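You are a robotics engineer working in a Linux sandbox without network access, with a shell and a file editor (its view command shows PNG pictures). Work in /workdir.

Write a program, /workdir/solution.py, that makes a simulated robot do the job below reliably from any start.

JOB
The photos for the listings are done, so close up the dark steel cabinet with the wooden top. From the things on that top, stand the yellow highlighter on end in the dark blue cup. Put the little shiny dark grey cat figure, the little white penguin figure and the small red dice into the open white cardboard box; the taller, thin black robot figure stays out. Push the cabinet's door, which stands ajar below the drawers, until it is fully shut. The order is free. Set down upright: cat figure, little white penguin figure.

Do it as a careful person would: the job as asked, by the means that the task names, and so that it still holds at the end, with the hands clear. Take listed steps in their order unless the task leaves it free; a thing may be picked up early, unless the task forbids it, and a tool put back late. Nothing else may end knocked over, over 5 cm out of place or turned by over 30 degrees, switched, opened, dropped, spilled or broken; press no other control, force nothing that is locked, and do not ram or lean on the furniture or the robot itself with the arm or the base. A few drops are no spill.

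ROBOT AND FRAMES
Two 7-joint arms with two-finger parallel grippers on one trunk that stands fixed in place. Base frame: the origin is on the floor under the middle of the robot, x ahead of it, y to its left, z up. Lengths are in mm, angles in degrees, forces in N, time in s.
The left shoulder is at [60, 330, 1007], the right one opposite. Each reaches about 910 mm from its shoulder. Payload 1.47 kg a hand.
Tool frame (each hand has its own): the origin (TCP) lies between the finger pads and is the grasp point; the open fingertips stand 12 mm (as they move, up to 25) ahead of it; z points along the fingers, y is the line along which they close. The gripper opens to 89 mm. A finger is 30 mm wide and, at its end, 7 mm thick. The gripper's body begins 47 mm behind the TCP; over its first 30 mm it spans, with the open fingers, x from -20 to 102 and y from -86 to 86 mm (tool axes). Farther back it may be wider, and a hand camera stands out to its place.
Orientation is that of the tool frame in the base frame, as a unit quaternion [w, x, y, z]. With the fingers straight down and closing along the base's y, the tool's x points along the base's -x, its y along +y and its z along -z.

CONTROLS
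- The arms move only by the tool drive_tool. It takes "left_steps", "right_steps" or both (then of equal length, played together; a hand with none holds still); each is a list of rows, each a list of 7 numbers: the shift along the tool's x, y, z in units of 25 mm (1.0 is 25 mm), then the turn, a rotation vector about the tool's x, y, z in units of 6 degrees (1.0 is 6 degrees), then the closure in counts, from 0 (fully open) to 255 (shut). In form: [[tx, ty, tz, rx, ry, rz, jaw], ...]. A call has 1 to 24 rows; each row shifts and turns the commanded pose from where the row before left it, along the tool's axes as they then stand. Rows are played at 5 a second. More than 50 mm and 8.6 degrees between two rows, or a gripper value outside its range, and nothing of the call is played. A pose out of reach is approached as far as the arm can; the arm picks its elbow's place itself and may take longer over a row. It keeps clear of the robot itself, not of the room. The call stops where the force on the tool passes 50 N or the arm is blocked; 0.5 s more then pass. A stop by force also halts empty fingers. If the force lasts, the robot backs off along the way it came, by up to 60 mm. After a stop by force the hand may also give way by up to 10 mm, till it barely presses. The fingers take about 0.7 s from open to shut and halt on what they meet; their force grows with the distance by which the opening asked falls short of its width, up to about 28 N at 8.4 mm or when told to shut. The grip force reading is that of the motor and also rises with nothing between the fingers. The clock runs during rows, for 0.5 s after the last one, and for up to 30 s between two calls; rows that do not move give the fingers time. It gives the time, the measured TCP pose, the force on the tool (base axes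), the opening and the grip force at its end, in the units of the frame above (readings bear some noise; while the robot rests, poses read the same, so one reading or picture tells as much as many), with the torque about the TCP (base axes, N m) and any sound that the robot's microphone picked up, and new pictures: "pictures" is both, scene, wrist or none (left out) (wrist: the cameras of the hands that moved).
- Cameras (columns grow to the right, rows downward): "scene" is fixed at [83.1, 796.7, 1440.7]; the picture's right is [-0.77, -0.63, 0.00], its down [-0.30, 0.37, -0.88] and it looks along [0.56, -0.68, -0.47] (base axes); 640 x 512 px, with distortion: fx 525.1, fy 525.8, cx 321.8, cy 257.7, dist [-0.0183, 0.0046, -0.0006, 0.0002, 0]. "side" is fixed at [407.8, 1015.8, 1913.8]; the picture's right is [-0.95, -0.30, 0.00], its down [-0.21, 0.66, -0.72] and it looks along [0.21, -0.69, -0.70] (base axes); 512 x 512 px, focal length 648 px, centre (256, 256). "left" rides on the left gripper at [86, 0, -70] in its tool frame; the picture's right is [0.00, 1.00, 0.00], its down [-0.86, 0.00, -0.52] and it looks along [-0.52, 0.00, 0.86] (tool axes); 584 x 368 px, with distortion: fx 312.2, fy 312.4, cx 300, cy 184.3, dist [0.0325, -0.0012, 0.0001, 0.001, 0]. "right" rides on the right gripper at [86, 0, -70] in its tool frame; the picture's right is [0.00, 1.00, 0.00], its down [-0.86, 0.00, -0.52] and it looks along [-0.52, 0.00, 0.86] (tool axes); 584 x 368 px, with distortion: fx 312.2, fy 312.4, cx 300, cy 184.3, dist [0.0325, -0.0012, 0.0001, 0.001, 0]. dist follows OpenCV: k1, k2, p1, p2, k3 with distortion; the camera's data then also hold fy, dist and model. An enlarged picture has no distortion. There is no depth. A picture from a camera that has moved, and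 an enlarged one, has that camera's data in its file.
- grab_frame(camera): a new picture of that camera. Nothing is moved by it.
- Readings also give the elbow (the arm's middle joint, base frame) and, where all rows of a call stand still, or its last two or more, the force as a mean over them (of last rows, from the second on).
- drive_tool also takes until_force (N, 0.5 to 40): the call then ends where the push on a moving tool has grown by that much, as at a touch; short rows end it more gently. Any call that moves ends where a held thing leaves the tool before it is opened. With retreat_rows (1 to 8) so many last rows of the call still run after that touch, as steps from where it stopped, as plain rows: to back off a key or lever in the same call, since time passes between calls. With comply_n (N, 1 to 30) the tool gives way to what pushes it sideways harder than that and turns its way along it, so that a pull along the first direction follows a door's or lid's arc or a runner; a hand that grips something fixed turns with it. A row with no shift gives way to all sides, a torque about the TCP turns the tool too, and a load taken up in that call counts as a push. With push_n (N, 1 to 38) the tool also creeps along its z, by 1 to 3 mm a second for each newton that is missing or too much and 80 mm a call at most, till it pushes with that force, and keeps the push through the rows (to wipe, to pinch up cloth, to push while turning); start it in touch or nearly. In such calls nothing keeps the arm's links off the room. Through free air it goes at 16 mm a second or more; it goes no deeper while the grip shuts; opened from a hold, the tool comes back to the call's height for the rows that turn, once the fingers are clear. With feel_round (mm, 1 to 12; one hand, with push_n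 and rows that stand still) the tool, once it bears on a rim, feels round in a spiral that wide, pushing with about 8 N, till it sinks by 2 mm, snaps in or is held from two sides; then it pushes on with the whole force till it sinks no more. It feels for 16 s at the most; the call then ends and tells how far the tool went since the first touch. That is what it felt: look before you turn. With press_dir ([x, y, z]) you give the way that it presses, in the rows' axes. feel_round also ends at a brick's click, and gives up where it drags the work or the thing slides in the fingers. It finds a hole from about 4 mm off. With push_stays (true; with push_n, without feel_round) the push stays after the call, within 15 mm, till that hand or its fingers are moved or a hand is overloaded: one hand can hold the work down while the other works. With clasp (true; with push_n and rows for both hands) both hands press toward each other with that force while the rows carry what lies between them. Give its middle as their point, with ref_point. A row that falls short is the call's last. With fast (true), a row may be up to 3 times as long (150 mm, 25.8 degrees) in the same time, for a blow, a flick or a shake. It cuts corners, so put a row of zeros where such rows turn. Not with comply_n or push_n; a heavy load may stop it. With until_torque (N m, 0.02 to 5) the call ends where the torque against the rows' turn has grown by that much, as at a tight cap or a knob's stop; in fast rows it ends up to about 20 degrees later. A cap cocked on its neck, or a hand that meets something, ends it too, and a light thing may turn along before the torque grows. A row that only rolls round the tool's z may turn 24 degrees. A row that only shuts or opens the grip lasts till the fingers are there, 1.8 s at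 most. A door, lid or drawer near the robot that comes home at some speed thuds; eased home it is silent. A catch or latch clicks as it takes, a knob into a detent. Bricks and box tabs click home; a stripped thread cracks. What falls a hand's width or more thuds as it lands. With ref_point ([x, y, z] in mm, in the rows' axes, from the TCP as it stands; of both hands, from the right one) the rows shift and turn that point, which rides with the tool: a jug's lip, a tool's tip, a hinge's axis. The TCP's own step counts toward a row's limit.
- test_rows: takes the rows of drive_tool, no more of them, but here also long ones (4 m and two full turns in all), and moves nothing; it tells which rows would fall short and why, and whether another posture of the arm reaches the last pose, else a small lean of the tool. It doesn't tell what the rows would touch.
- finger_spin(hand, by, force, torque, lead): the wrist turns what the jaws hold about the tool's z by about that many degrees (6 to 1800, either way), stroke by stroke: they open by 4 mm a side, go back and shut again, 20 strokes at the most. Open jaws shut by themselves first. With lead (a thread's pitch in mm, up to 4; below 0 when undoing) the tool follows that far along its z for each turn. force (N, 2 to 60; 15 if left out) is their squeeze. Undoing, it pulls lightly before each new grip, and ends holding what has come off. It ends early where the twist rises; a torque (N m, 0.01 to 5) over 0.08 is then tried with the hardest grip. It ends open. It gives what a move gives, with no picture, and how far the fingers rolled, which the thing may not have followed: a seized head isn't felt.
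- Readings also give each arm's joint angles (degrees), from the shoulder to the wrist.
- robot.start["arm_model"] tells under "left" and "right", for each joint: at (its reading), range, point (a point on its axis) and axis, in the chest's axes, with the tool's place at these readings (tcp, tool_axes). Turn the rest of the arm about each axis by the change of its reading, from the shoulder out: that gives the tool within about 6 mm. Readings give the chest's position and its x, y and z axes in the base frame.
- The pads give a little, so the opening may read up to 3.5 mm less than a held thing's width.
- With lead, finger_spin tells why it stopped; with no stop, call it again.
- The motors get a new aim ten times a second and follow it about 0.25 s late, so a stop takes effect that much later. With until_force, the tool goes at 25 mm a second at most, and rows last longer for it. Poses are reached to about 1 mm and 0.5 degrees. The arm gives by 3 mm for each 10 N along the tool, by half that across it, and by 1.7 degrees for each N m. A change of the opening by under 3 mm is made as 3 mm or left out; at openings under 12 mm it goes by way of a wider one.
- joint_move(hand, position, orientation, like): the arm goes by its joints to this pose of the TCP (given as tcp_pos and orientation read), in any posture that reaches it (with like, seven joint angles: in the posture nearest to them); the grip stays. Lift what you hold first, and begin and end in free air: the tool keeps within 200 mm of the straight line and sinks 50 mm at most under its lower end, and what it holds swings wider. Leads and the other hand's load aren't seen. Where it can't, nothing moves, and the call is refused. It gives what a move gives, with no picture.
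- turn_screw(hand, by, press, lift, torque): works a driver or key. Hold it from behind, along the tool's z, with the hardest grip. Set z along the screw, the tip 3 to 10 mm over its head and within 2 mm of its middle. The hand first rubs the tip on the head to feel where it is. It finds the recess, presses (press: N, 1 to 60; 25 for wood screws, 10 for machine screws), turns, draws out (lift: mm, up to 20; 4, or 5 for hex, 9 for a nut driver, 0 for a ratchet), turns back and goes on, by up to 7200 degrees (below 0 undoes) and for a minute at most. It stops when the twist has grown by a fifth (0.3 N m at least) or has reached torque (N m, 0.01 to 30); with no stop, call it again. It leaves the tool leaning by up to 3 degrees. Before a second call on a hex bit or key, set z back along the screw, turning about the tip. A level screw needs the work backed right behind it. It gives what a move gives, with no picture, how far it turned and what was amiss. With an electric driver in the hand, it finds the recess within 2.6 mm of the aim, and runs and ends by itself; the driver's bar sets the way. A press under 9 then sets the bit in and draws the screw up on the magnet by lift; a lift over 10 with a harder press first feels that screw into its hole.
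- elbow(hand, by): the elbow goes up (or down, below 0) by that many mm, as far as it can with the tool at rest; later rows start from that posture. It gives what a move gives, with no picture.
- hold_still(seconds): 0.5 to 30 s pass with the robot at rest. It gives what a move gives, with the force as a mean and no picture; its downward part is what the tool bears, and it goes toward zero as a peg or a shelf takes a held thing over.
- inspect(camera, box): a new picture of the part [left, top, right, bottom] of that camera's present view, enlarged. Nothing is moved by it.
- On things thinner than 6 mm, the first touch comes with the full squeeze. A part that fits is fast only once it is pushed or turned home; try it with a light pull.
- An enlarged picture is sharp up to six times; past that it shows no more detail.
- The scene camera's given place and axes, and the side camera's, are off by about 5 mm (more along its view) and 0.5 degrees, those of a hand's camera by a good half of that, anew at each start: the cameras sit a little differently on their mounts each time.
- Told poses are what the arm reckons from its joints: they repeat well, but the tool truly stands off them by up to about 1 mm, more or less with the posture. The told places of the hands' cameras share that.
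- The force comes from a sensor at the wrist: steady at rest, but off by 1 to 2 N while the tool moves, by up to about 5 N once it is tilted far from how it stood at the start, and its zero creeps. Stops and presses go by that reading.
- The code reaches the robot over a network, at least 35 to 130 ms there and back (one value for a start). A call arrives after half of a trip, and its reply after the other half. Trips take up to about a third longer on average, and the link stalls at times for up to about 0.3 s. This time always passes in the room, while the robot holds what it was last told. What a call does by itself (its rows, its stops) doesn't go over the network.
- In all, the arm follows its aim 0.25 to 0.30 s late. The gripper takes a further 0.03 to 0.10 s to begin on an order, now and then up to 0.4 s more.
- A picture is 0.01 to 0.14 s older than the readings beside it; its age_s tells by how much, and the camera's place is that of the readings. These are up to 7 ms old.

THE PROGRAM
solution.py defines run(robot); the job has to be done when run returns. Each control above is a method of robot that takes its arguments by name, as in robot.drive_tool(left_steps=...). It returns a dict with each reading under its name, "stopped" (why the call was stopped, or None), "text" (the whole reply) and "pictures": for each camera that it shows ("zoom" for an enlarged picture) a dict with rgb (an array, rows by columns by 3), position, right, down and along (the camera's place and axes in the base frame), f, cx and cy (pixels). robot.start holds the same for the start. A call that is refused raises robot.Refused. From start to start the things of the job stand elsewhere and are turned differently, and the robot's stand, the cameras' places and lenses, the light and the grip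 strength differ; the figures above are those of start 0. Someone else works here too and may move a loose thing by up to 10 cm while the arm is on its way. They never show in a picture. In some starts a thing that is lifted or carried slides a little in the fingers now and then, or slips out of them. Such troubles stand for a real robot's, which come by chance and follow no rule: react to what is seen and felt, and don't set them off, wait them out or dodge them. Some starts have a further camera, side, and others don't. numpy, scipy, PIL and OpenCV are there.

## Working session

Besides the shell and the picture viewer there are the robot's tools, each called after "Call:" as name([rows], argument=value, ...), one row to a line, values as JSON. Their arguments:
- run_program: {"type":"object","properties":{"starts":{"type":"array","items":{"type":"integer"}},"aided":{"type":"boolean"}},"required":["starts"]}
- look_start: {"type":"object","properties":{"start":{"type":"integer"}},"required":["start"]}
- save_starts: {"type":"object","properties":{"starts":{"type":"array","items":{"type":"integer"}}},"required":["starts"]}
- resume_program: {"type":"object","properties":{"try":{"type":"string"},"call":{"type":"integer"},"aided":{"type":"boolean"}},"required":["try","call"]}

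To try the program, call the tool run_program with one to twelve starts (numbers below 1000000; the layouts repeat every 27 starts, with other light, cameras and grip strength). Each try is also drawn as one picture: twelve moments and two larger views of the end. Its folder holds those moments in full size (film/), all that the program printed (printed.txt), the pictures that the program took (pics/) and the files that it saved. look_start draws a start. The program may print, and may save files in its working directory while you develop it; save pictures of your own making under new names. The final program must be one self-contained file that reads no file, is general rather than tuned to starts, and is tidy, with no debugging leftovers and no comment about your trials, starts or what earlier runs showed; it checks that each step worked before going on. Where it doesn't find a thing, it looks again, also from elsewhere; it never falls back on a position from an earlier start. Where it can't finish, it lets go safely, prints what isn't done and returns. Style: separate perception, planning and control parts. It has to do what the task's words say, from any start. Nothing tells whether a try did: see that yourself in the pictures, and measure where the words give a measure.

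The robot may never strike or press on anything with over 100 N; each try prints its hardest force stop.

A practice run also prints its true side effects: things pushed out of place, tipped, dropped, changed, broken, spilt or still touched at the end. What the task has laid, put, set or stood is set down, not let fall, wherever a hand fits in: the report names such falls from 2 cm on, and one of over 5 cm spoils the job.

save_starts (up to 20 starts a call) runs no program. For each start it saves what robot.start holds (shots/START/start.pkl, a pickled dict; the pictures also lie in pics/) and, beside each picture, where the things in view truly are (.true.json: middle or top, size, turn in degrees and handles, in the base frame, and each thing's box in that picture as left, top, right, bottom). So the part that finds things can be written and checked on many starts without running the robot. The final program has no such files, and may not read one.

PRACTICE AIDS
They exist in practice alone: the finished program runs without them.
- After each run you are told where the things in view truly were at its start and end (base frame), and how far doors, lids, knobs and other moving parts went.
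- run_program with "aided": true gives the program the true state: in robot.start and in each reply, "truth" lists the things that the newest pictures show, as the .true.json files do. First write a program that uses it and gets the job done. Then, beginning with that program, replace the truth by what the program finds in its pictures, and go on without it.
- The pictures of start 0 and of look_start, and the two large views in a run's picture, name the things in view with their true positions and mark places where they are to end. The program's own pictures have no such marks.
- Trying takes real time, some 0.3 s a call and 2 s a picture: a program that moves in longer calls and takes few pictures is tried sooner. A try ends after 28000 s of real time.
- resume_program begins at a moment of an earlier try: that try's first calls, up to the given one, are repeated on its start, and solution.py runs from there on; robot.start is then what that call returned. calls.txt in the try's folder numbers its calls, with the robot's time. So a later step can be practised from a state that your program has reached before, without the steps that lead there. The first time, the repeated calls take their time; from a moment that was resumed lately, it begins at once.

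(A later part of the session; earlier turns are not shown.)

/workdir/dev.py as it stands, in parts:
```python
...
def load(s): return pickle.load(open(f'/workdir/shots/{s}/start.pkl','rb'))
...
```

Call:
run_program(starts=[1,2,6,8,13,16], aided=true)

```text
start 1: the program ran to its end; ended at 197 s after 144 calls; force stops 0; side effects: none; picture: runs/008_start1/film.png
truly, at the start (base frame, mm): highlighter middle [686.0, -37.0, 937.0], turned -141.0 degrees; pen cup top [595.0, 149.0, 934.0], turned -107.0 degrees; little cat figure middle [598.0, 12.0, 955.0], turned -135.0 degrees; open white box top [944.0, 197.0, 933.0], turned -180.0 degrees; little penguin figure middle [727.0, -168.0, 950.0], turned -8.0 degrees; dice middle [717.0, 155.0, 939.0], turned -79.0 degrees; second cabinet door middle [434.0, -221.0, 382.0], turned to 25.0 degrees (shut 0.0, open 110.0); light tent button middle [497.0, -285.0, 1130.0], slid to -0.0 (shut 0.0, open 2.0); brush cup middle [595.0, 149.0, 985.0], turned -107.0 degrees; turntable button middle [560.0, -465.0, 988.0], slid to -0.0 (shut 0.0, open 2.0)
truly, at the end (base frame, mm): highlighter middle [602.0, 140.0, 983.0], turned -46.0 degrees; pen cup top [595.0, 149.0, 934.0], turned -107.0 degrees; little cat figure middle [943.0, 196.0, 958.0], turned -162.0 degrees; open white box top [944.0, 197.0, 933.0], turned -180.0 degrees; little penguin figure middle [914.0, 177.0, 953.0], turned 10.0 degrees; dice middle [917.0, 218.0, 942.0], turned 14.0 degrees; second cabinet door middle [569.0, -247.0, 382.0], turned to -0.0 degrees (shut 0.0, open 110.0); brush cup middle [595.0, 149.0, 985.0], turned -107.0 degrees; second cabinet shallow drawer middle [712.0, -244.0, 812.0],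 slid to 0.0 (shut 0.0, open 320.0); second cabinet tool drawer middle [711.0, -244.0, 729.0], slid to 0.0 (shut 0.0, open 320.0)
truly, parts that move: second cabinet door turns from 0 (shut) to 110 (open) degrees: 25 at the start, -0 to 25 on the way, -0 at the end; light tent button slides from 0 (shut) to 2 (open) mm: -0 at the start, -0 to -0 on the way, -0 at the end; turntable button slides from 0 (shut) to 2 (open) mm: -0 at the start, -0 to -0 on the way, -0 at the end; turntable plate turns from 0 (shut) to 360 (open) degrees: -0 at the start, -0 to -0 on the way, -0 at the end; third cabinet shallow drawer slides from 0 (shut) to 320 (open) mm: 0 at the start, 0 to 0 on the way, 0 at the end; second cabinet shallow drawer slides from 0 (shut) to 320 (open) mm: 0 at the start, 0 to 0 on the way, 0 at the end; second cabinet tool drawer slides from 0 (shut) to 320 (open) mm: 0 at the start, 0 to 0 on the way, 0 at the end; second cabinet lowest drawer slides from 0 (shut) to 320 (open) mm: 0 at the start, 0 to 0 on the way, 0 at the end

start 2: the program ran to its end; ended at 153 s after 119 calls; force stops 0; side effects: mini figure tipped; mini figure was dropped, not set down; little cat figure was let fall 8 cm into its place; picture: runs/008_start2/film.png
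truly, at the start (base frame, mm): highlighter middle [345.0, 637.0, 937.0], turned 169.0 degrees; pen cup top [159.0, 675.0, 934.0], turned -171.0 degrees; little cat figure middle [546.0, 473.0, 955.0], turned 74.0 degrees; open white box top [399.0, 817.0, 933.0], turned 99.0 degrees; little penguin figure middle [440.0, 646.0, 950.0], turned -79.0 degrees; dice middle [278.0, 590.0, 939.0], turned -70.0 degrees; second cabinet door middle [357.0, 186.0, 382.0], turned to 25.0 degrees (shut 0.0, open 110.0); light tent button middle [447.0, 186.0, 1130.0], slid to -0.0 (shut 0.0, open 2.0); brush cup middle [159.0, 675.0, 985.0], turned -171.0 degrees; little robot figure middle [211.0, 920.0, 968.0], turned -135.0 degrees; turntable button middle [619.0, 103.0, 988.0], slid to -0.0 (shut 0.0, open 2.0); open box middle [399.0, 817.0, 960.0], turned 99.0 degrees; turntable plate middle [686.0, 170.0, 1020.0], turned to -0.0 degrees (shut 0.0, open 360.0); light tent plug middle [578.0, 791.0, 1060.0], turned -45.0 degrees; third cabinet shallow drawer middle [119.0, 817.0, 813.0], slid to 0.0 (shut 0.0, open 320.0); photo turntable middle [686.0, 170.0, 975.0], turned -45.0 degrees
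truly, at the end (base frame, mm): highlighter middle [178.0, 684.0, 983.0], turned -160.0 degrees; pen cup top [159.0, 675.0, 934.0], turned -171.0 degrees; little cat figure middle [645.0, 510.0, 936.0], turned -144.0 degrees; open white box top [399.0, 817.0, 933.0], turned 99.0 degrees; little penguin figure middle [373.0, 792.0, 953.0], turned -90.0 degrees; dice middle [406.0, 829.0, 942.0], turned -5.0 degrees; second cabinet door middle [357.0, 186.0, 382.0], turned to 25.0 degrees (shut 0.0, open 110.0); brush cup middle [159.0, 675.0, 985.0], turned -171.0 degrees; open box middle [399.0, 817.0, 960.0], turned 99.0 degrees; light tent plug middle [578.0, 791.0, 1060.0], turned -45.0 degrees; little robot figure middle [211.0, 920.0, 968.0], turned -135.0 degrees; light tent button middle [447.0, 186.0, 1130.0], slid to -0.0 (shut 0.0, open 2.0); light tent cord middle [587.0, 658.0, 946.0]
truly, parts that move: second cabinet door turns from 0 (shut) to 110 (open) degrees: 25 at the start, 25 to 25 on the way, 25 at the end; light tent button slides from 0 (shut) to 2 (open) mm: -0 at the start, -0 to -0 on the way, -0 at the end; turntable button slides from 0 (shut) to 2 (open) mm: -0 at the start, -0 to -0 on the way, -0 at the end; turntable plate turns from 0 (shut) to 360 (open) degrees: -0 at the start, -0 to -0 on the way, -0 at the end; third cabinet shallow drawer slides from 0 (shut) to 320 (open) mm: 0 at the start, 0 to 0 on the way, 0 at the end; second cabinet shallow drawer slides from 0 (shut) to 320 (open) mm: 0 at the start, 0 to 0 on the way, 0 at the end; second cabinet tool drawer slides from 0 (shut) to 320 (open) mm: 0 at the start, 0 to 0 on the way, 0 at the end; third cabinet tool drawer slides from 0 (shut) to 320 (open) mm: 0 at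 the start, 0 to 0 on the way, 0 at the end
e hand

During handling of the above exception, another exception occurred:

Traceback (most recent call last):
  File "solution.py", line 1151, in run
    _run(robot)
    ~~~~^^^^^^^
  File "solution.py", line 1132, in run
    Job(robot).work()
    ~~~~~~~~~~~~~~~^^
  File "solution.py", line 1127, in work
    self.look("left", apply(self.world.cabinet, (210, 70, TOP)), 420, 25, "resurvey")
    ~~~~~~~~~^^^^^^^^^^^^^^^^^^^^^^^^^^^^^^^^^^^^^^^^^^^^^^^^^^^^^^^^^^^^^^^^^^^^^^^^
  File "solution.py", line 1043, in look
    self.travel(hand, q)
    ~~~~~~~~~~~^^^^^^^^^
  File "solution.py", line 1033, in travel
    self.rig.run_through(hand, path)
    ~~~~~~~~~~~~~~~~~~~~^^^^^^^^^^^^
  File "solution.py", line 1004, in run_through
    raise Setback(f"the {hand} arm left its path: {stopped or 'it took another posture'}")
<run_path>.Setback: the left arm left its path: it took another posture

start 6: the program ran to its end; ended at 417 s after 247 calls; force stops 0; side effects: none; picture: runs/008_start6/film.png
truly, at the start (base frame, mm): highlighter middle [583.0, -244.0, 937.0], turned -86.0 degrees; pen cup top [850.0, -77.0, 934.0], turned -158.0 degrees; little cat figure middle [754.0, -365.0, 955.0], turned 47.0 degrees; open white box top [804.0, 89.0, 933.0], turned 86.0 degrees; little penguin figure middle [647.0, -284.0, 950.0], turned -132.0 degrees; dice middle [712.0, -92.0, 939.0], turned -55.0 degrees; second cabinet door middle [434.0, -421.0, 382.0], turned to 25.0 degrees (shut 0.0, open 110.0); light tent button middle [497.0, -485.0, 1130.0], slid to -0.0 (shut 0.0, open 2.0)
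truly, at the end (base frame, mm): highlighter middle [857.0, -74.0, 983.0], turned 89.0 degrees; pen cup top [850.0, -77.0, 934.0], turned -158.0 degrees; little cat figure middle [754.0, -365.0, 955.0], turned 47.0 degrees; open white box top [804.0, 89.0, 933.0], turned 86.0 degrees; little penguin figure middle [826.0, 113.0, 953.0], turned -84.0 degrees; dice middle [813.0, 68.0, 942.0], turned -18.0 degrees; second cabinet door middle [569.0, -446.0, 382.0], turned to -0.0 degrees (shut 0.0, open 110.0); light tent button middle [497.0, -485.0, 1130.0], slid to -0.0 (shut 0.0, open 2.0); turntable button middle [560.0, -665.0, 988.0], slid to -0.0 (shut 0.0, open 2.0); photo turntable middle [655.0, -665.0, 975.0], turned -90.0 degrees; turntable plate middle [655.0, -665.0, 1020.0], turned to -0.0 degrees (shut 0.0, open 360.0)
truly, parts that move: second cabinet door turns from 0 (shut) to 110 (open) degrees: 25 at the start, -0 to 25 on the way, -0 at the end; light tent button slides from 0 (shut) to 2 (open) mm: -0 at the start, -0 to -0 on the way, -0 at the end; third cabinet shallow drawer slides from 0 (shut) to 320 (open) mm: 0 at the start, 0 to 0 on the way, 0 at the end; turntable button slides from 0 (shut) to 2 (open) mm: -0 at the start, -0 to -0 on the way, -0 at the end; turntable plate turns from 0 (shut) to 360 (open) degrees: -0 at the start, -0 to -0 on the way, -0 at the end; second cabinet shallow drawer slides from 0 (shut) to 320 (open) mm: 0 at the start, 0 to 0 on the way, 0 at the end; second cabinet tool drawer slides from 0 (shut) to 320 (open) mm: 0 at the start, 0 to 0 on the way, 0 at the end; second cabinet lowest drawer slides from 0 (shut) to 320 (open) mm: 0 at the start, 0 to 0 on the way, 0 at the end

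start 8: the program ran to its end; ended at 299 s after 162 calls; force stops 0; side effects: none; picture: runs/008_start8/film.png
truly, at the start (base frame, mm): highlighter middle [552.0, -250.0, 937.0], turned -49.0 degrees; pen cup top [636.0, 187.0, 934.0], turned 128.0 degrees; little cat figure middle [656.0, -150.0, 955.0], turned -174.0 degrees; open white box top [849.0, 5.0, 933.0], turned 146.0 degrees; little penguin figure middle [651.0, -322.0, 950.0], turned 151.0 degrees; dice middle [535.0, 81.0, 939.0], turned 103.0 degrees; second cabinet door middle [384.0, -371.0, 382.0], turned to 25.0 degrees (shut 0.0, open 110.0); brush cup middle [636.0, 187.0, 985.0], turned 128.0 degrees; little robot figure middle [800.0, 250.0, 968.0], turned 180.0 degrees; open box middle [849.0, 5.0, 960.0], turned 146.0 degrees; third cabinet shallow drawer middle [663.0, 243.0, 813.0], slid to 0.0 (shut 0.0, open 320.0)
truly, at the end (base frame, mm): highlighter middle [645.0, 195.0, 982.0], turned -131.0 degrees; pen cup top [636.0, 187.0, 934.0], turned 128.0 degrees; little cat figure middle [656.0, -150.0, 955.0], turned -174.0 degrees; open white box top [849.0, 5.0, 933.0], turned 146.0 degrees; little penguin figure middle [651.0, -322.0, 950.0], turned 151.0 degrees; dice middle [835.0, 39.0, 942.0], turned 83.0 degrees; second cabinet door middle [519.0, -397.0, 382.0], turned to -0.0 degrees (shut 0.0, open 110.0); second cabinet shallow drawer middle [662.0, -394.0, 812.0], slid to 0.0 (shut 0.0, open 320.0); second cabinet tool drawer middle [661.0, -394.0, 729.0], slid to 0.0 (shut 0.0, open 320.0)
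truly, parts that move: second cabinet door turns from 0 (shut) to 110 (open) degrees: 25 at the start, 0 to 25 on the way, -0 at the end; third cabinet shallow drawer slides from 0 (shut) to 320 (open) mm: 0 at the start, 0 to 0 on the way, 0 at the end; turntable button slides from 0 (shut) to 2 (open) mm: -0 at the start, -0 to -0 on the way, -0 at the end; turntable plate turns from 0 (shut) to 360 (open) degrees: -0 at the start, -0 to -0 on the way, -0 at the end; second cabinet shallow drawer slides from 0 (shut) to 320 (open) mm: 0 at the start, 0 to 0 on the way, 0 at the end; second cabinet tool drawer slides from 0 (shut) to 320 (open) mm: 0 at the start, 0 to 0 on the way, 0 at the end; second cabinet lowest drawer slides from 0 (shut) to 320 (open) mm: 0 at the start, 0 to 0 on the way, 0 at the end; third cabinet tool drawer slides from 0 (shut) to 320 (open) mm: 0 at the start, 0 to 0 on the way, 0 at the end

start 13: the program ran to its end; ended at 308 s after 180 calls; force stops 0; side effects: none; picture: runs/008_start13/film.png
truly, at the start (base frame, mm): highlighter middle [726.0, -14.0, 937.0], turned 139.0 degrees; pen cup top [700.0, 242.0, 934.0], turned 137.0 degrees; little cat figure middle [760.0, -272.0, 955.0], turned -160.0 degrees; open white box top [921.0, 92.0, 933.0], turned -4.0 degrees; little penguin figure middle [706.0, -95.0, 950.0], turned 149.0 degrees; dice middle [704.0, 138.0, 939.0], turned -121.0 degrees; second cabinet door middle [434.0, -321.0, 382.0], turned to 25.0 degrees (shut 0.0, open 110.0); light tent button middle [497.0, -385.0, 1130.0], slid to -0.0 (shut 0.0, open 2.0)
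truly, at the end (base frame, mm): highlighter middle [708.0, 251.0, 983.0], turned 54.0 degrees; pen cup top [700.0, 242.0, 934.0], turned 137.0 degrees; little cat figure middle [760.0, -272.0, 955.0], turned -160.0 degrees; open white box top [921.0, 92.0, 933.0], turned -4.0 degrees; little penguin figure middle [883.0, 74.0, 953.0], turned -175.0 degrees; dice middle [964.0, 59.0, 942.0], turned 169.0 degrees; second cabinet door middle [569.0, -346.0, 382.0], turned to -0.0 degrees (shut 0.0, open 110.0); light tent button middle [497.0, -385.0, 1130.0], slid to -0.0 (shut 0.0, open 2.0); second cabinet shallow drawer middle [713.0, -344.0, 812.0], slid to 0.0 (shut 0.0, open 320.0); turntable plate middle [655.0, -565.0, 1020.0], turned to -0.0 degrees (shut 0.0, open 360.0); second cabinet tool drawer middle [711.0, -344.0, 729.0], slid to 0.0 (shut 0.0, open 320.0)
truly, parts that move: second cabinet door turns from 0 (shut) to 110 (open) degrees: 25 at the start, -0 to 25 on the way, -0 at the end; light tent button slides from 0 (shut) to 2 (open) mm: -0 at the start, -0 to -0 on the way, -0 at the end; turntable button slides from 0 (shut) to 2 (open) mm: -0 at the start, -0 to -0 on the way, -0 at the end; third cabinet shallow drawer slides from 0 (shut) to 320 (open) mm: 0 at the start, 0 to 0 on the way, 0 at the end; turntable plate turns from 0 (shut) to 360 (open) degrees: -0 at the start, -0 to -0 on the way, -0 at the end; second cabinet shallow drawer slides from 0 (shut) to 320 (open) mm: 0 at the start, 0 to 0 on the way, 0 at the end; second cabinet tool drawer slides from 0 (shut) to 320 (open) mm: 0 at the start, 0 to 0 on the way, 0 at the end; third cabinet tool drawer slides from 0 (shut) to 320 (open) mm: 0 at the start, 0 to 0 on the way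, 0 at the end

start 16: the program ran to its end; ended at 334 s after 268 calls; force stops 0; side effects: mini figure tipped; picture: runs/008_start16/film.png
truly, at the start (base frame, mm): highlighter middle [305.0, 577.0, 937.0], turned -156.0 degrees; little cat figure middle [378.0, 545.0, 955.0], turned -2.0 degrees; open white box top [428.0, 835.0, 933.0], turned -43.0 degrees; little penguin figure middle [419.0, 577.0, 950.0], turned 28.0 degrees; dice middle [362.0, 769.0, 939.0], turned -159.0 degrees; second cabinet door middle [393.0, 222.0, 382.0], turned to 25.0 degrees (shut 0.0, open 110.0); light tent button middle [483.0, 221.0, 1130.0], slid to -0.0 (shut 0.0, open 2.0); brush cup middle [208.0, 666.0, 985.0], turned 18.0 degrees; turntable button middle [654.0, 138.0, 988.0], slid to -0.0 (shut 0.0, open 2.0)
truly, at the end (base frame, mm): highlighter middle [209.0, 654.0, 982.0], turned 119.0 degrees; little cat figure middle [290.0, 644.0, 940.0], turned 127.0 degrees; open white box top [428.0, 835.0, 933.0], turned -43.0 degrees; little penguin figure middle [413.0, 819.0, 953.0], turned 23.0 degrees; dice middle [458.0, 822.0, 942.0], turned 174.0 degrees; second cabinet door middle [506.0, 299.0, 382.0], turned to -0.0 degrees (shut 0.0, open 110.0); light tent button middle [483.0, 221.0, 1130.0], slid to -0.0 (shut 0.0, open 2.0)
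truly, parts that move: second cabinet door turns from 0 (shut) to 110 (open) degrees: 25 at the start, 0 to 25 on the way, -0 at the end; light tent button slides from 0 (shut) to 2 (open) mm: -0 at the start, -0 to -0 on the way, -0 at the end; turntable button slides from 0 (shut) to 2 (open) mm: -0 at the start, -0 to -0 on the way, -0 at the end; third cabinet shallow drawer slides from 0 (shut) to 320 (open) mm: 0 at the start, 0 to 0 on the way, 0 at the end; second cabinet shallow drawer slides from 0 (shut) to 320 (open) mm: 0 at the start, 0 to 0 on the way, 0 at the end; turntable plate turns from 0 (shut) to 360 (open) degrees: -0 at the start, -0 to -0 on the way, -0 at the end; second cabinet tool drawer slides from 0 (shut) to 320 (open) mm: 0 at the start, 0 to 0 on the way, 0 at the end; third cabinet tool drawer slides from 0 (shut) to 320 (open) mm: 0 at the start, 0 to 0 on the way, 0 at the end
Traceback (most recent call last):
  File "solution.py", line 1151, in run
    _run(robot)
    ~~~~^^^^^^^
  File "solution.py", line 1132, in run
    Job(robot).work()
    ~~~~~~~~~~~~~~~^^
  File "solution.py", line 1128, in work
    self.shut_door()
    ~~~~~~~~~~~~~~^^
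  File "solution.py", line 1104, in shut_door
    rig.reach(hand, [push.swing[-3], *push.descent[::-1]], pace=20)
    ~~~~~~~~~^^^^^^^^^^^^^^^^^^^^^^^^^^^^^^^^^^^^^^^^^^^^^^^^^^^^^^
  File "solution.py", line 993, in reach
    raise Setback(f"the {hand} hand fell short by {distance:.0f} mm: {stopped or 'out of reach'}")
<run_path>.Setback: the left hand fell short by 6 mm: out of reach
```

```bash
cd /workdir; for s in 2 16; do echo == $s; grep -v -E "^[0-9]+ (survey|doorview|open|left|at |low|inbox|door)" runs/008_start$s/notes.txt | cut -c1-130 | head -70; done
```

```text
== 2
33 take highligh w42.9 f1.0 in tool [-36.8   0.4 103.6] z7 tilt14 yaw169
36 take highligh w42.9 f0.8 in tool [-6.6 -0.7 60.4] z7 tilt14 yaw169
39 closed highli w16.0 f1.0 in tool [ 7.8 -2.2 41.9] z7 tilt14 yaw168
41 lifted highli w16.0 f0.6 in tool [ 7.8 -2.2 41.8] z82 tilt14 yaw168
47 carried highl w16.0 f-1.6 in tool [ 7.3 -2.4 41.9] z194 tilt78 yaw142
54 down highligh w16.0 f-1.1 in tool [ 7.5 -2.8 41.3] z71 tilt78 yaw140
71 take dice w46.7 f0.2 in tool [ 0.1 -0.2 91.9] z9 tilt0 yaw-70
73 take dice w46.7 f0.6 in tool [-0.2  0.3 39.3] z9 tilt0 yaw-70
76 closed dice w19.4 f0.0 in tool [-0.1  0.3 17.7] z10 tilt0 yaw-70
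78 lifted dice w19.4 f0.1 in tool [-0.7  0.1 18.2] z83 tilt1 yaw-70
85 carried dice w18.6 f0.2 in tool [-0.8  0.  22.1] z82 tilt0 yaw-5
90 down dice w18.6 f1.0 in tool [-0.3 -0.6 20.2] z13 tilt0 yaw-4
99 take penguin  w46.0 f0.1 in tool [ 0.  -0.4 86.3] z20 tilt0 yaw-79
102 take penguin  w46.0 f0.1 in tool [ 0.1  0.6 34.7] z20 tilt0 yaw-79
104 closed pengui w24.3 f0.1 in tool [ 0.2 -0.5 12. ] z20 tilt0 yaw-79
107 lifted pengui w24.3 f0.0 in tool [-0.1  0.1 12.1] z94 tilt0 yaw-79
110 carried pengu w24.3 f-0.4 in tool [ 0.2 -0.8 12.1] z97 tilt0 yaw-90
115 down penguin  w24.3 f0.3 in tool [-0.1  0.2 12.2] z23 tilt0 yaw-90
133 take cat figu w46.0 f0.2 in tool [-16.   -0.6  80.9] z25 tilt0 yaw74
136 take cat figu w46.0 f0.3 in tool [-6.3  0.9 29.3] z25 tilt0 yaw74
139 closed cat fi w18.2 f0.5 in tool [-2.7  0.6  7.5] z25 tilt1 yaw74
141 lifted cat fi w0.0 f0.2 in tool [-73.  -65.9  81. ] z10 tilt90 yaw54
SETBACK the cat figure is not in the hand
== 16
35 take highligh w42.5 f-1.3 in tool [-37.2   5.6 103.4] z7 tilt14 yaw-156
37 take highligh w42.5 f-1.1 in tool [-6.3  6.4 59.6] z7 tilt14 yaw-156
40 closed highli w16.1 f-0.6 in tool [ 8.6 -1.5 42.1] z8 tilt16 yaw-145
42 lifted highli w16.1 f-1.6 in tool [ 8.2 -1.9 42.8] z82 tilt16 yaw-146
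53 carried highl w16.1 f-1.2 in tool [ 8.  -2.3 42.1] z193 tilt79 yaw30
60 down highligh w16.1 f-0.8 in tool [ 8.3 -2.1 42.1] z69 tilt78 yaw32
70 take dice w46.8 f0.5 in tool [-13.7   0.2  94.5] z9 tilt0 yaw-159
73 take dice w46.8 f0.6 in tool [-4.7 -0.1 43.3] z9 tilt0 yaw-159
75 closed dice w19.2 f0.5 in tool [ 0.2  0.2 20.9] z10 tilt1 yaw-147
78 lifted dice w19.2 f0.3 in tool [ 0.3 -0.9 20.2] z85 tilt1 yaw-147
82 carried dice w19.2 f-0.3 in tool [-0.4 -0.3 20.6] z87 tilt1 yaw174
87 down dice w18.7 f0.3 in tool [-0.6 -0.4 20.6] z13 tilt1 yaw174
96 take penguin  w46.1 f0.0 in tool [ 0.3  0.4 86.5] z20 tilt0 yaw28
98 take penguin  w46.1 f0.0 in tool [ 0.1 -0.5 33.9] z20 tilt0 yaw28
101 closed pengui w17.3 f0.0 in tool [-1.4 -0.1 12.6] z20 tilt0 yaw28
103 lifted pengui w17.3 f-0.4 in tool [-0.5 -0.6 12.5] z94 tilt0 yaw28
106 carried pengu w17.3 f-0.7 in tool [-1.1 -0.8 13.3] z96 tilt0 yaw24
111 down penguin  w17.3 f0.1 in tool [-1.4 -0.1 12.5] z23 tilt0 yaw24
127 take cat figu w46.1 f0.0 in tool [ 0.2 -0.2 81.5] z25 tilt0 yaw-2
130 take cat figu w46.1 f0.2 in tool [-0.4  0.2 28.9] z25 tilt0 yaw-2
132 closed cat fi w18.5 f0.0 in tool [0.9 1.2 7.7] z25 tilt2 yaw-2
134 lifted cat fi w0.0 f-0.4 in tool [46.1 -9.1 92.4] z10 tilt91 yaw-149
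SETBACK the cat figure is not in the hand
141 resurvey w0.0 f1.6 MOVED cat figure [-7. -4. -1.]
150 take cat figu w46.3 f-1.4 in tool [-59.4  -2.5  81.2] z9 tilt92 yaw-149
153 take cat figu w46.3 f-1.3 in tool [-22.7  -2.1  42.9] z9 tilt92 yaw-149
155 closed cat fi w0.0 f-1.2 in tool [-0.1 -0.5 37.7] z9 tilt92 yaw-160
158 lifted cat fi w0.0 f-1.6 in tool [-53.1  -1.   91.8] z9 tilt92 yaw-160
SETBACK the cat figure is not in the hand
167 resurvey w0.0 f1.7
176 take cat figu w46.8 f-1.4 in tool [-59.9   0.1  81.2] z9 tilt92 yaw-160
179 take cat figu w46.8 f-1.0 in tool [-22.3   0.1  43.3] z9 tilt92 yaw-160
182 closed cat fi w0.0 f-1.1 in tool [ 11.7 -13.4  57.2] z9 tilt91 yaw145
184 lifted cat fi w0.0 f-1.9 in tool [-44.6 -13.6 108.4] z9 tilt92 yaw146
SETBACK the cat figure is not in the hand
193 resurvey w0.0 f1.5
202 take cat figu w46.3 f-0.7 in tool [-59.5   1.5  81.4] z9 tilt92 yaw146
205 take cat figu w46.3 f-0.3 in tool [-22.7   3.6  42.9] z9 tilt92 yaw146
208 closed cat fi w14.4 f-0.2 in tool [ -2.2 -10.6  32.9] z9 tilt90 yaw126
210 lifted cat fi w13.9 f-1.4 in tool [ -2.1 -10.1  32.7] z84 tilt90 yaw125
SETBACK the left arm left its path: stopped (left hand): the held thing left the tool; the commanded pose is now the measured one
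219 resurvey w0.0 f1.1 MOVED cat figure [-11.  70. -73.]
227 take cat figu w46.8 f0.2 in tool [-57.7  -0.6  80.3] z11 tilt91 yaw119
230 take cat figu w46.8 f0.2 in tool [-20.6   0.9  42.8] z11 tilt91 yaw119
232 closed cat fi w0.0 f0.4 in tool [ 2.5  2.7 40.9] z9 tilt92 yaw113
235 lifted cat fi w0.0 f0.1 in tool [-52.9   2.7  95.3] z9 tilt92 yaw113
SETBACK the cat figure is not in the hand
242 resurvey w0.0 f1.5
251 take cat figu w46.1 f0.5 in tool [-59.7   0.3  81.3] z9 tilt92 yaw113
253 take cat figu w46.1 f0.7 in tool [-22.1   0.2  43.7] z9 tilt92 yaw113
256 closed cat fi w0.0 f0.7 in tool [-0.8 -8.4 36.2] z9 tilt91 yaw106
259 lifted cat fi w0.0 f0.2 in tool [-54.9  -7.4  89.8] z9 tilt91 yaw106
SETBACK the cat figure is not in the hand
266 resurvey w0.0 f1.7
275 take cat figu w46.1 f0.3 in tool [-59.5  -0.   81.1] z9 tilt91 yaw106
277 take cat figu w46.1 f0.8 in tool [-22.5   0.1  43.8] z9 tilt91 yaw106
280 closed cat fi w0.0 f0.9 in tool [ 8.1 23.8 48.2] z10 tilt91 yaw127
282 lifted cat fi w0.0 f0.8 in tool [-47.6  22.8 101.4] z10 tilt92 yaw127
SETBACK the cat figure is not in the hand
290 resurvey w0.0 f1.5
stopped in row 8 (le click 1.0694026883780323
```

```bash
cd /workdir && for s in 1 6 8 13; do echo == $s; grep -E "SETBACK|MOVED|closed|down" runs/008_start$s/notes.txt | cut -c1-130 | uniq | head -20; done
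```

```text
== 1
37 closed highli w22.5 f1.1 in tool [ 8.   1.4 53.9] z8 tilt12 yaw-155
53 down highligh w22.5 f2.9 in tool [ 8.9  1.1 54.3] z54 tilt76 yaw-58
79 closed dice w18.8 f0.0 in tool [-10.6   1.1  19.4] z10 tilt0 yaw-79
98 down dice w18.8 f0.8 in tool [-11.7   0.5  19.4] z29 tilt0 yaw16
114 closed pengui w14.8 f0.5 in tool [-16.8   0.4  24.8] z20 tilt0 yaw-9
125 down penguin  w14.8 f0.2 in tool [-16.9   0.9  25.2] z23 tilt0 yaw12
146 closed cat fi w13.2 f0.7 in tool [-17.3   2.1  23.2] z26 tilt5 yaw-136
159 down cat figu w13.2 f0.9 in tool [-17.6   3.   23.3] z29 tilt5 yaw-162
== 6
36 closed highli w22.4 f-0.3 in tool [-29.3  -0.1 -10.3] z7 tilt14 yaw-86
SETBACK the highlighter is not in the hand
59 closed highli w16.0 f0.1 in tool [-14.6  -3.1  15.6] z8 tilt10 yaw-78
72 down highligh w16.0 f-0.1 in tool [-15.   -2.8  15.5] z8 tilt10 yaw-90
SETBACK the highlighter has moved
139 closed highli w22.4 f-0.1 in tool [-20.4   0.8  46.2] z7 tilt14 yaw-88
SETBACK the highlighter is not in the hand
185 closed highli w22.0 f0.1 in tool [-21.    0.8  45.3] z8 tilt9 yaw-75
200 down highligh w22.0 f0.0 in tool [-21.9   0.2  44.4] z70 tilt82 yaw10
240 closed dice w19.2 f0.5 in tool [-8.3  0.6 20.7] z10 tilt1 yaw-56
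260 down dice w19.2 f1.3 in tool [-8.4 -0.5 20.8] z13 tilt1 yaw-18
275 closed pengui w22.8 f0.9 in tool [-12.9  -0.3  21.7] z20 tilt0 yaw-132
291 down penguin  w22.4 f1.3 in tool [-13.6  -0.3  21.3] z23 tilt1 yaw-84
SETBACK no free way for the right arm
== 8
35 closed highli w16.0 f-0.1 in tool [ 2.9 -2.1 43.5] z8 tilt9 yaw-50
52 down highligh w16.0 f-0.4 in tool [ 2.1 -2.9 43. ] z62 tilt75 yaw-146
76 closed dice w18.9 f0.0 in tool [-9.   0.1 20.5] z10 tilt0 yaw103
90 down dice w18.9 f-0.4 in tool [-9.2 -0.1 20.2] z19 tilt0 yaw83
SETBACK no free way for the right arm
== 13
36 closed highli w22.4 f0.0 in tool [ 7.9 -0.6 52.7] z8 tilt12 yaw139
52 down highligh w22.4 f2.7 in tool [ 9.4 -1.2 52.8] z54 tilt79 yaw50
75 closed dice w18.8 f-0.1 in tool [-9.8  0.7 18.7] z10 tilt0 yaw-121
88 down dice w18.8 f-0.5 in tool [-11.    0.6  19.9] z28 tilt0 yaw172
102 closed pengui w14.8 f-0.3 in tool [-17.3  -0.   24.8] z20 tilt1 yaw150
112 down penguin  w14.8 f-0.4 in tool [-17.1   0.3  24.7] z24 tilt0 yaw-177
113 open penguin  w28.0 f-0.5 in tool [-18.    1.4  24.9] z23 tilt0 yaw-175 MOVED dice [ 45. -38.   0.]
116 left penguin  w28.0 f-0.3 in tool [-67.5  -0.8  81.3] z23 tilt0 yaw-175 MOVED dice [ 12. -10.   0.]
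SETBACK no free way for the right arm
```

```bash
cd /workdir && cat > lg.py <<'EOF'
import pickle,glob,numpy as np,dev
def log(n,s=''): return pickle.load(open(glob.glob(f'/workdir/runs/{int(n):03d}_start{s}'+('*' if s=='' else ''))[0]+'/log.pkl','rb'))
def pics(L): return [(e['tag'],e,c,p) for e in L['log'] for c,p in e['reply'].get('pictures',{}).items()]
EOF
python3 - <<'EOF'
from lg import *
for s in (2,6,16):
    L=log(8,s)['log']
    for i,e in enumerate(L):
        r=e['reply']
        if r.get('stopped') and 'left the tool' in r['stopped']:
            h='left' if 'left hand' in r['stopped'] else 'right';p=L[i-1]['reply']
            print(s,e['tag'],e['control'],p['clock'],r['clock'],p[h+'_tcp_pos'],r[h+'_tcp_pos'],p[h+'_gripper_width'],r[h+'_gripper_width'],p[h+'_grip_force'],r['stopped'][:20],[l for l in r['text'].split('\n') if 'heard' in l])
L=log(8,2)['log']
for e in L[-3:]: print(e['control'],e['args'].get('like') and np.round(e['args']['like']),e['reply']['left_joint angles'])
L=log(8,16)['log']
for e in L[-4:]: print(e['control'],e['reply']['left_tcp_pos'],e['reply']['left_joint angles'],e['reply']['stopped'])
P=pics(log(8,16));print([(i,p[0][:10]) for i,p in enumerate(P) if 'cat' in p[0]][:12])
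P2=pics(log(8,2));print([(i,p[0][:10]) for i,p in enumerate(P2) if 'cat' in p[0]][:12])
EOF
```

```text
2 take cat figure drive_tool 138.6 141.2 [545.3, 473.2, 962.9] [549.0, 477.7, 1037.0] 18.2 0.0 22.3 stopped in row 9 (le []
6 take highlighter drive_tool 36.5 38.3 [584.4, -267.5, 957.2] [584.7, -254.7, 1004.4] 22.4 0.0 28.0 stopped in row 6 (le []
6 take highlighter drive_tool 138.7 140.7 [620.4, -26.5, 960.8] [620.5, -38.8, 1022.0] 22.4 0.0 28.0 stopped in row 7 (ri []
16 take cat figure drive_tool 132.4 134.4 [377.8, 544.5, 962.7] [378.7, 545.6, 1032.2] 18.5 0.0 27.8 stopped in row 8 (le []
16 lifted cat figure joint_move 211.7 212.5 [342.2, 540.1, 1024.1] [343.6, 539.3, 1023.8] 13.9 0.0 27.8 stopped (left hand): []
joint_move [-40. -35.   1. 122.   4.  67. -55.] [-40.7, -35.2, 0.9, 121.9, 4.4, 67.0, -55.7]
joint_move [-46. -52.   0. 134.   2.  59. -28.] [-44.1, -52.1, -0.5, 134.3, 0.6, 59.2, -26.5]
joint_move [-51. -69.  -0. 147.   0.  51.  -0.] [-115.2, -47.8, 15.1, 121.1, -129.2, -72.0, 128.5]
drive_tool [637.2, 114.9, 549.4] [48.2, 76.4, -25.7, 83.2, -26.5, 21.9, -68.1] None
drive_tool [639.8, 115.2, 548.6] [47.3, 76.4, -25.1, 82.5, -26.5, 22.2, -68.8] stopped in row 8 (left hand): the force on the tool changed by as much as was asked; the commanded pose now lies on the row's line, as far along as the tool got
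drive_tool [400.7, -13.8, 727.1] [95.0, 36.5, -40.9, 130.0, -39.6, 19.1, -61.1] None
drive_tool [398.4, -15.5, 966.6] [100.2, -2.0, -40.6, 124.8, -43.9, 58.2, -75.9] None
[(27, 'take cat f'), (28, 'take cat f'), (29, 'take cat f'), (30, 'lifted cat'), (32, 'take cat f'), (33, 'take cat f'), (34, 'take cat f'), (35, 'lifted cat'), (37, 'take cat f'), (38, 'take cat f'), (39, 'take cat f'), (40, 'lifted cat')]
[(27, 'take cat f'), (28, 'take cat f'), (29, 'take cat f'), (30, 'lifted cat')]
```

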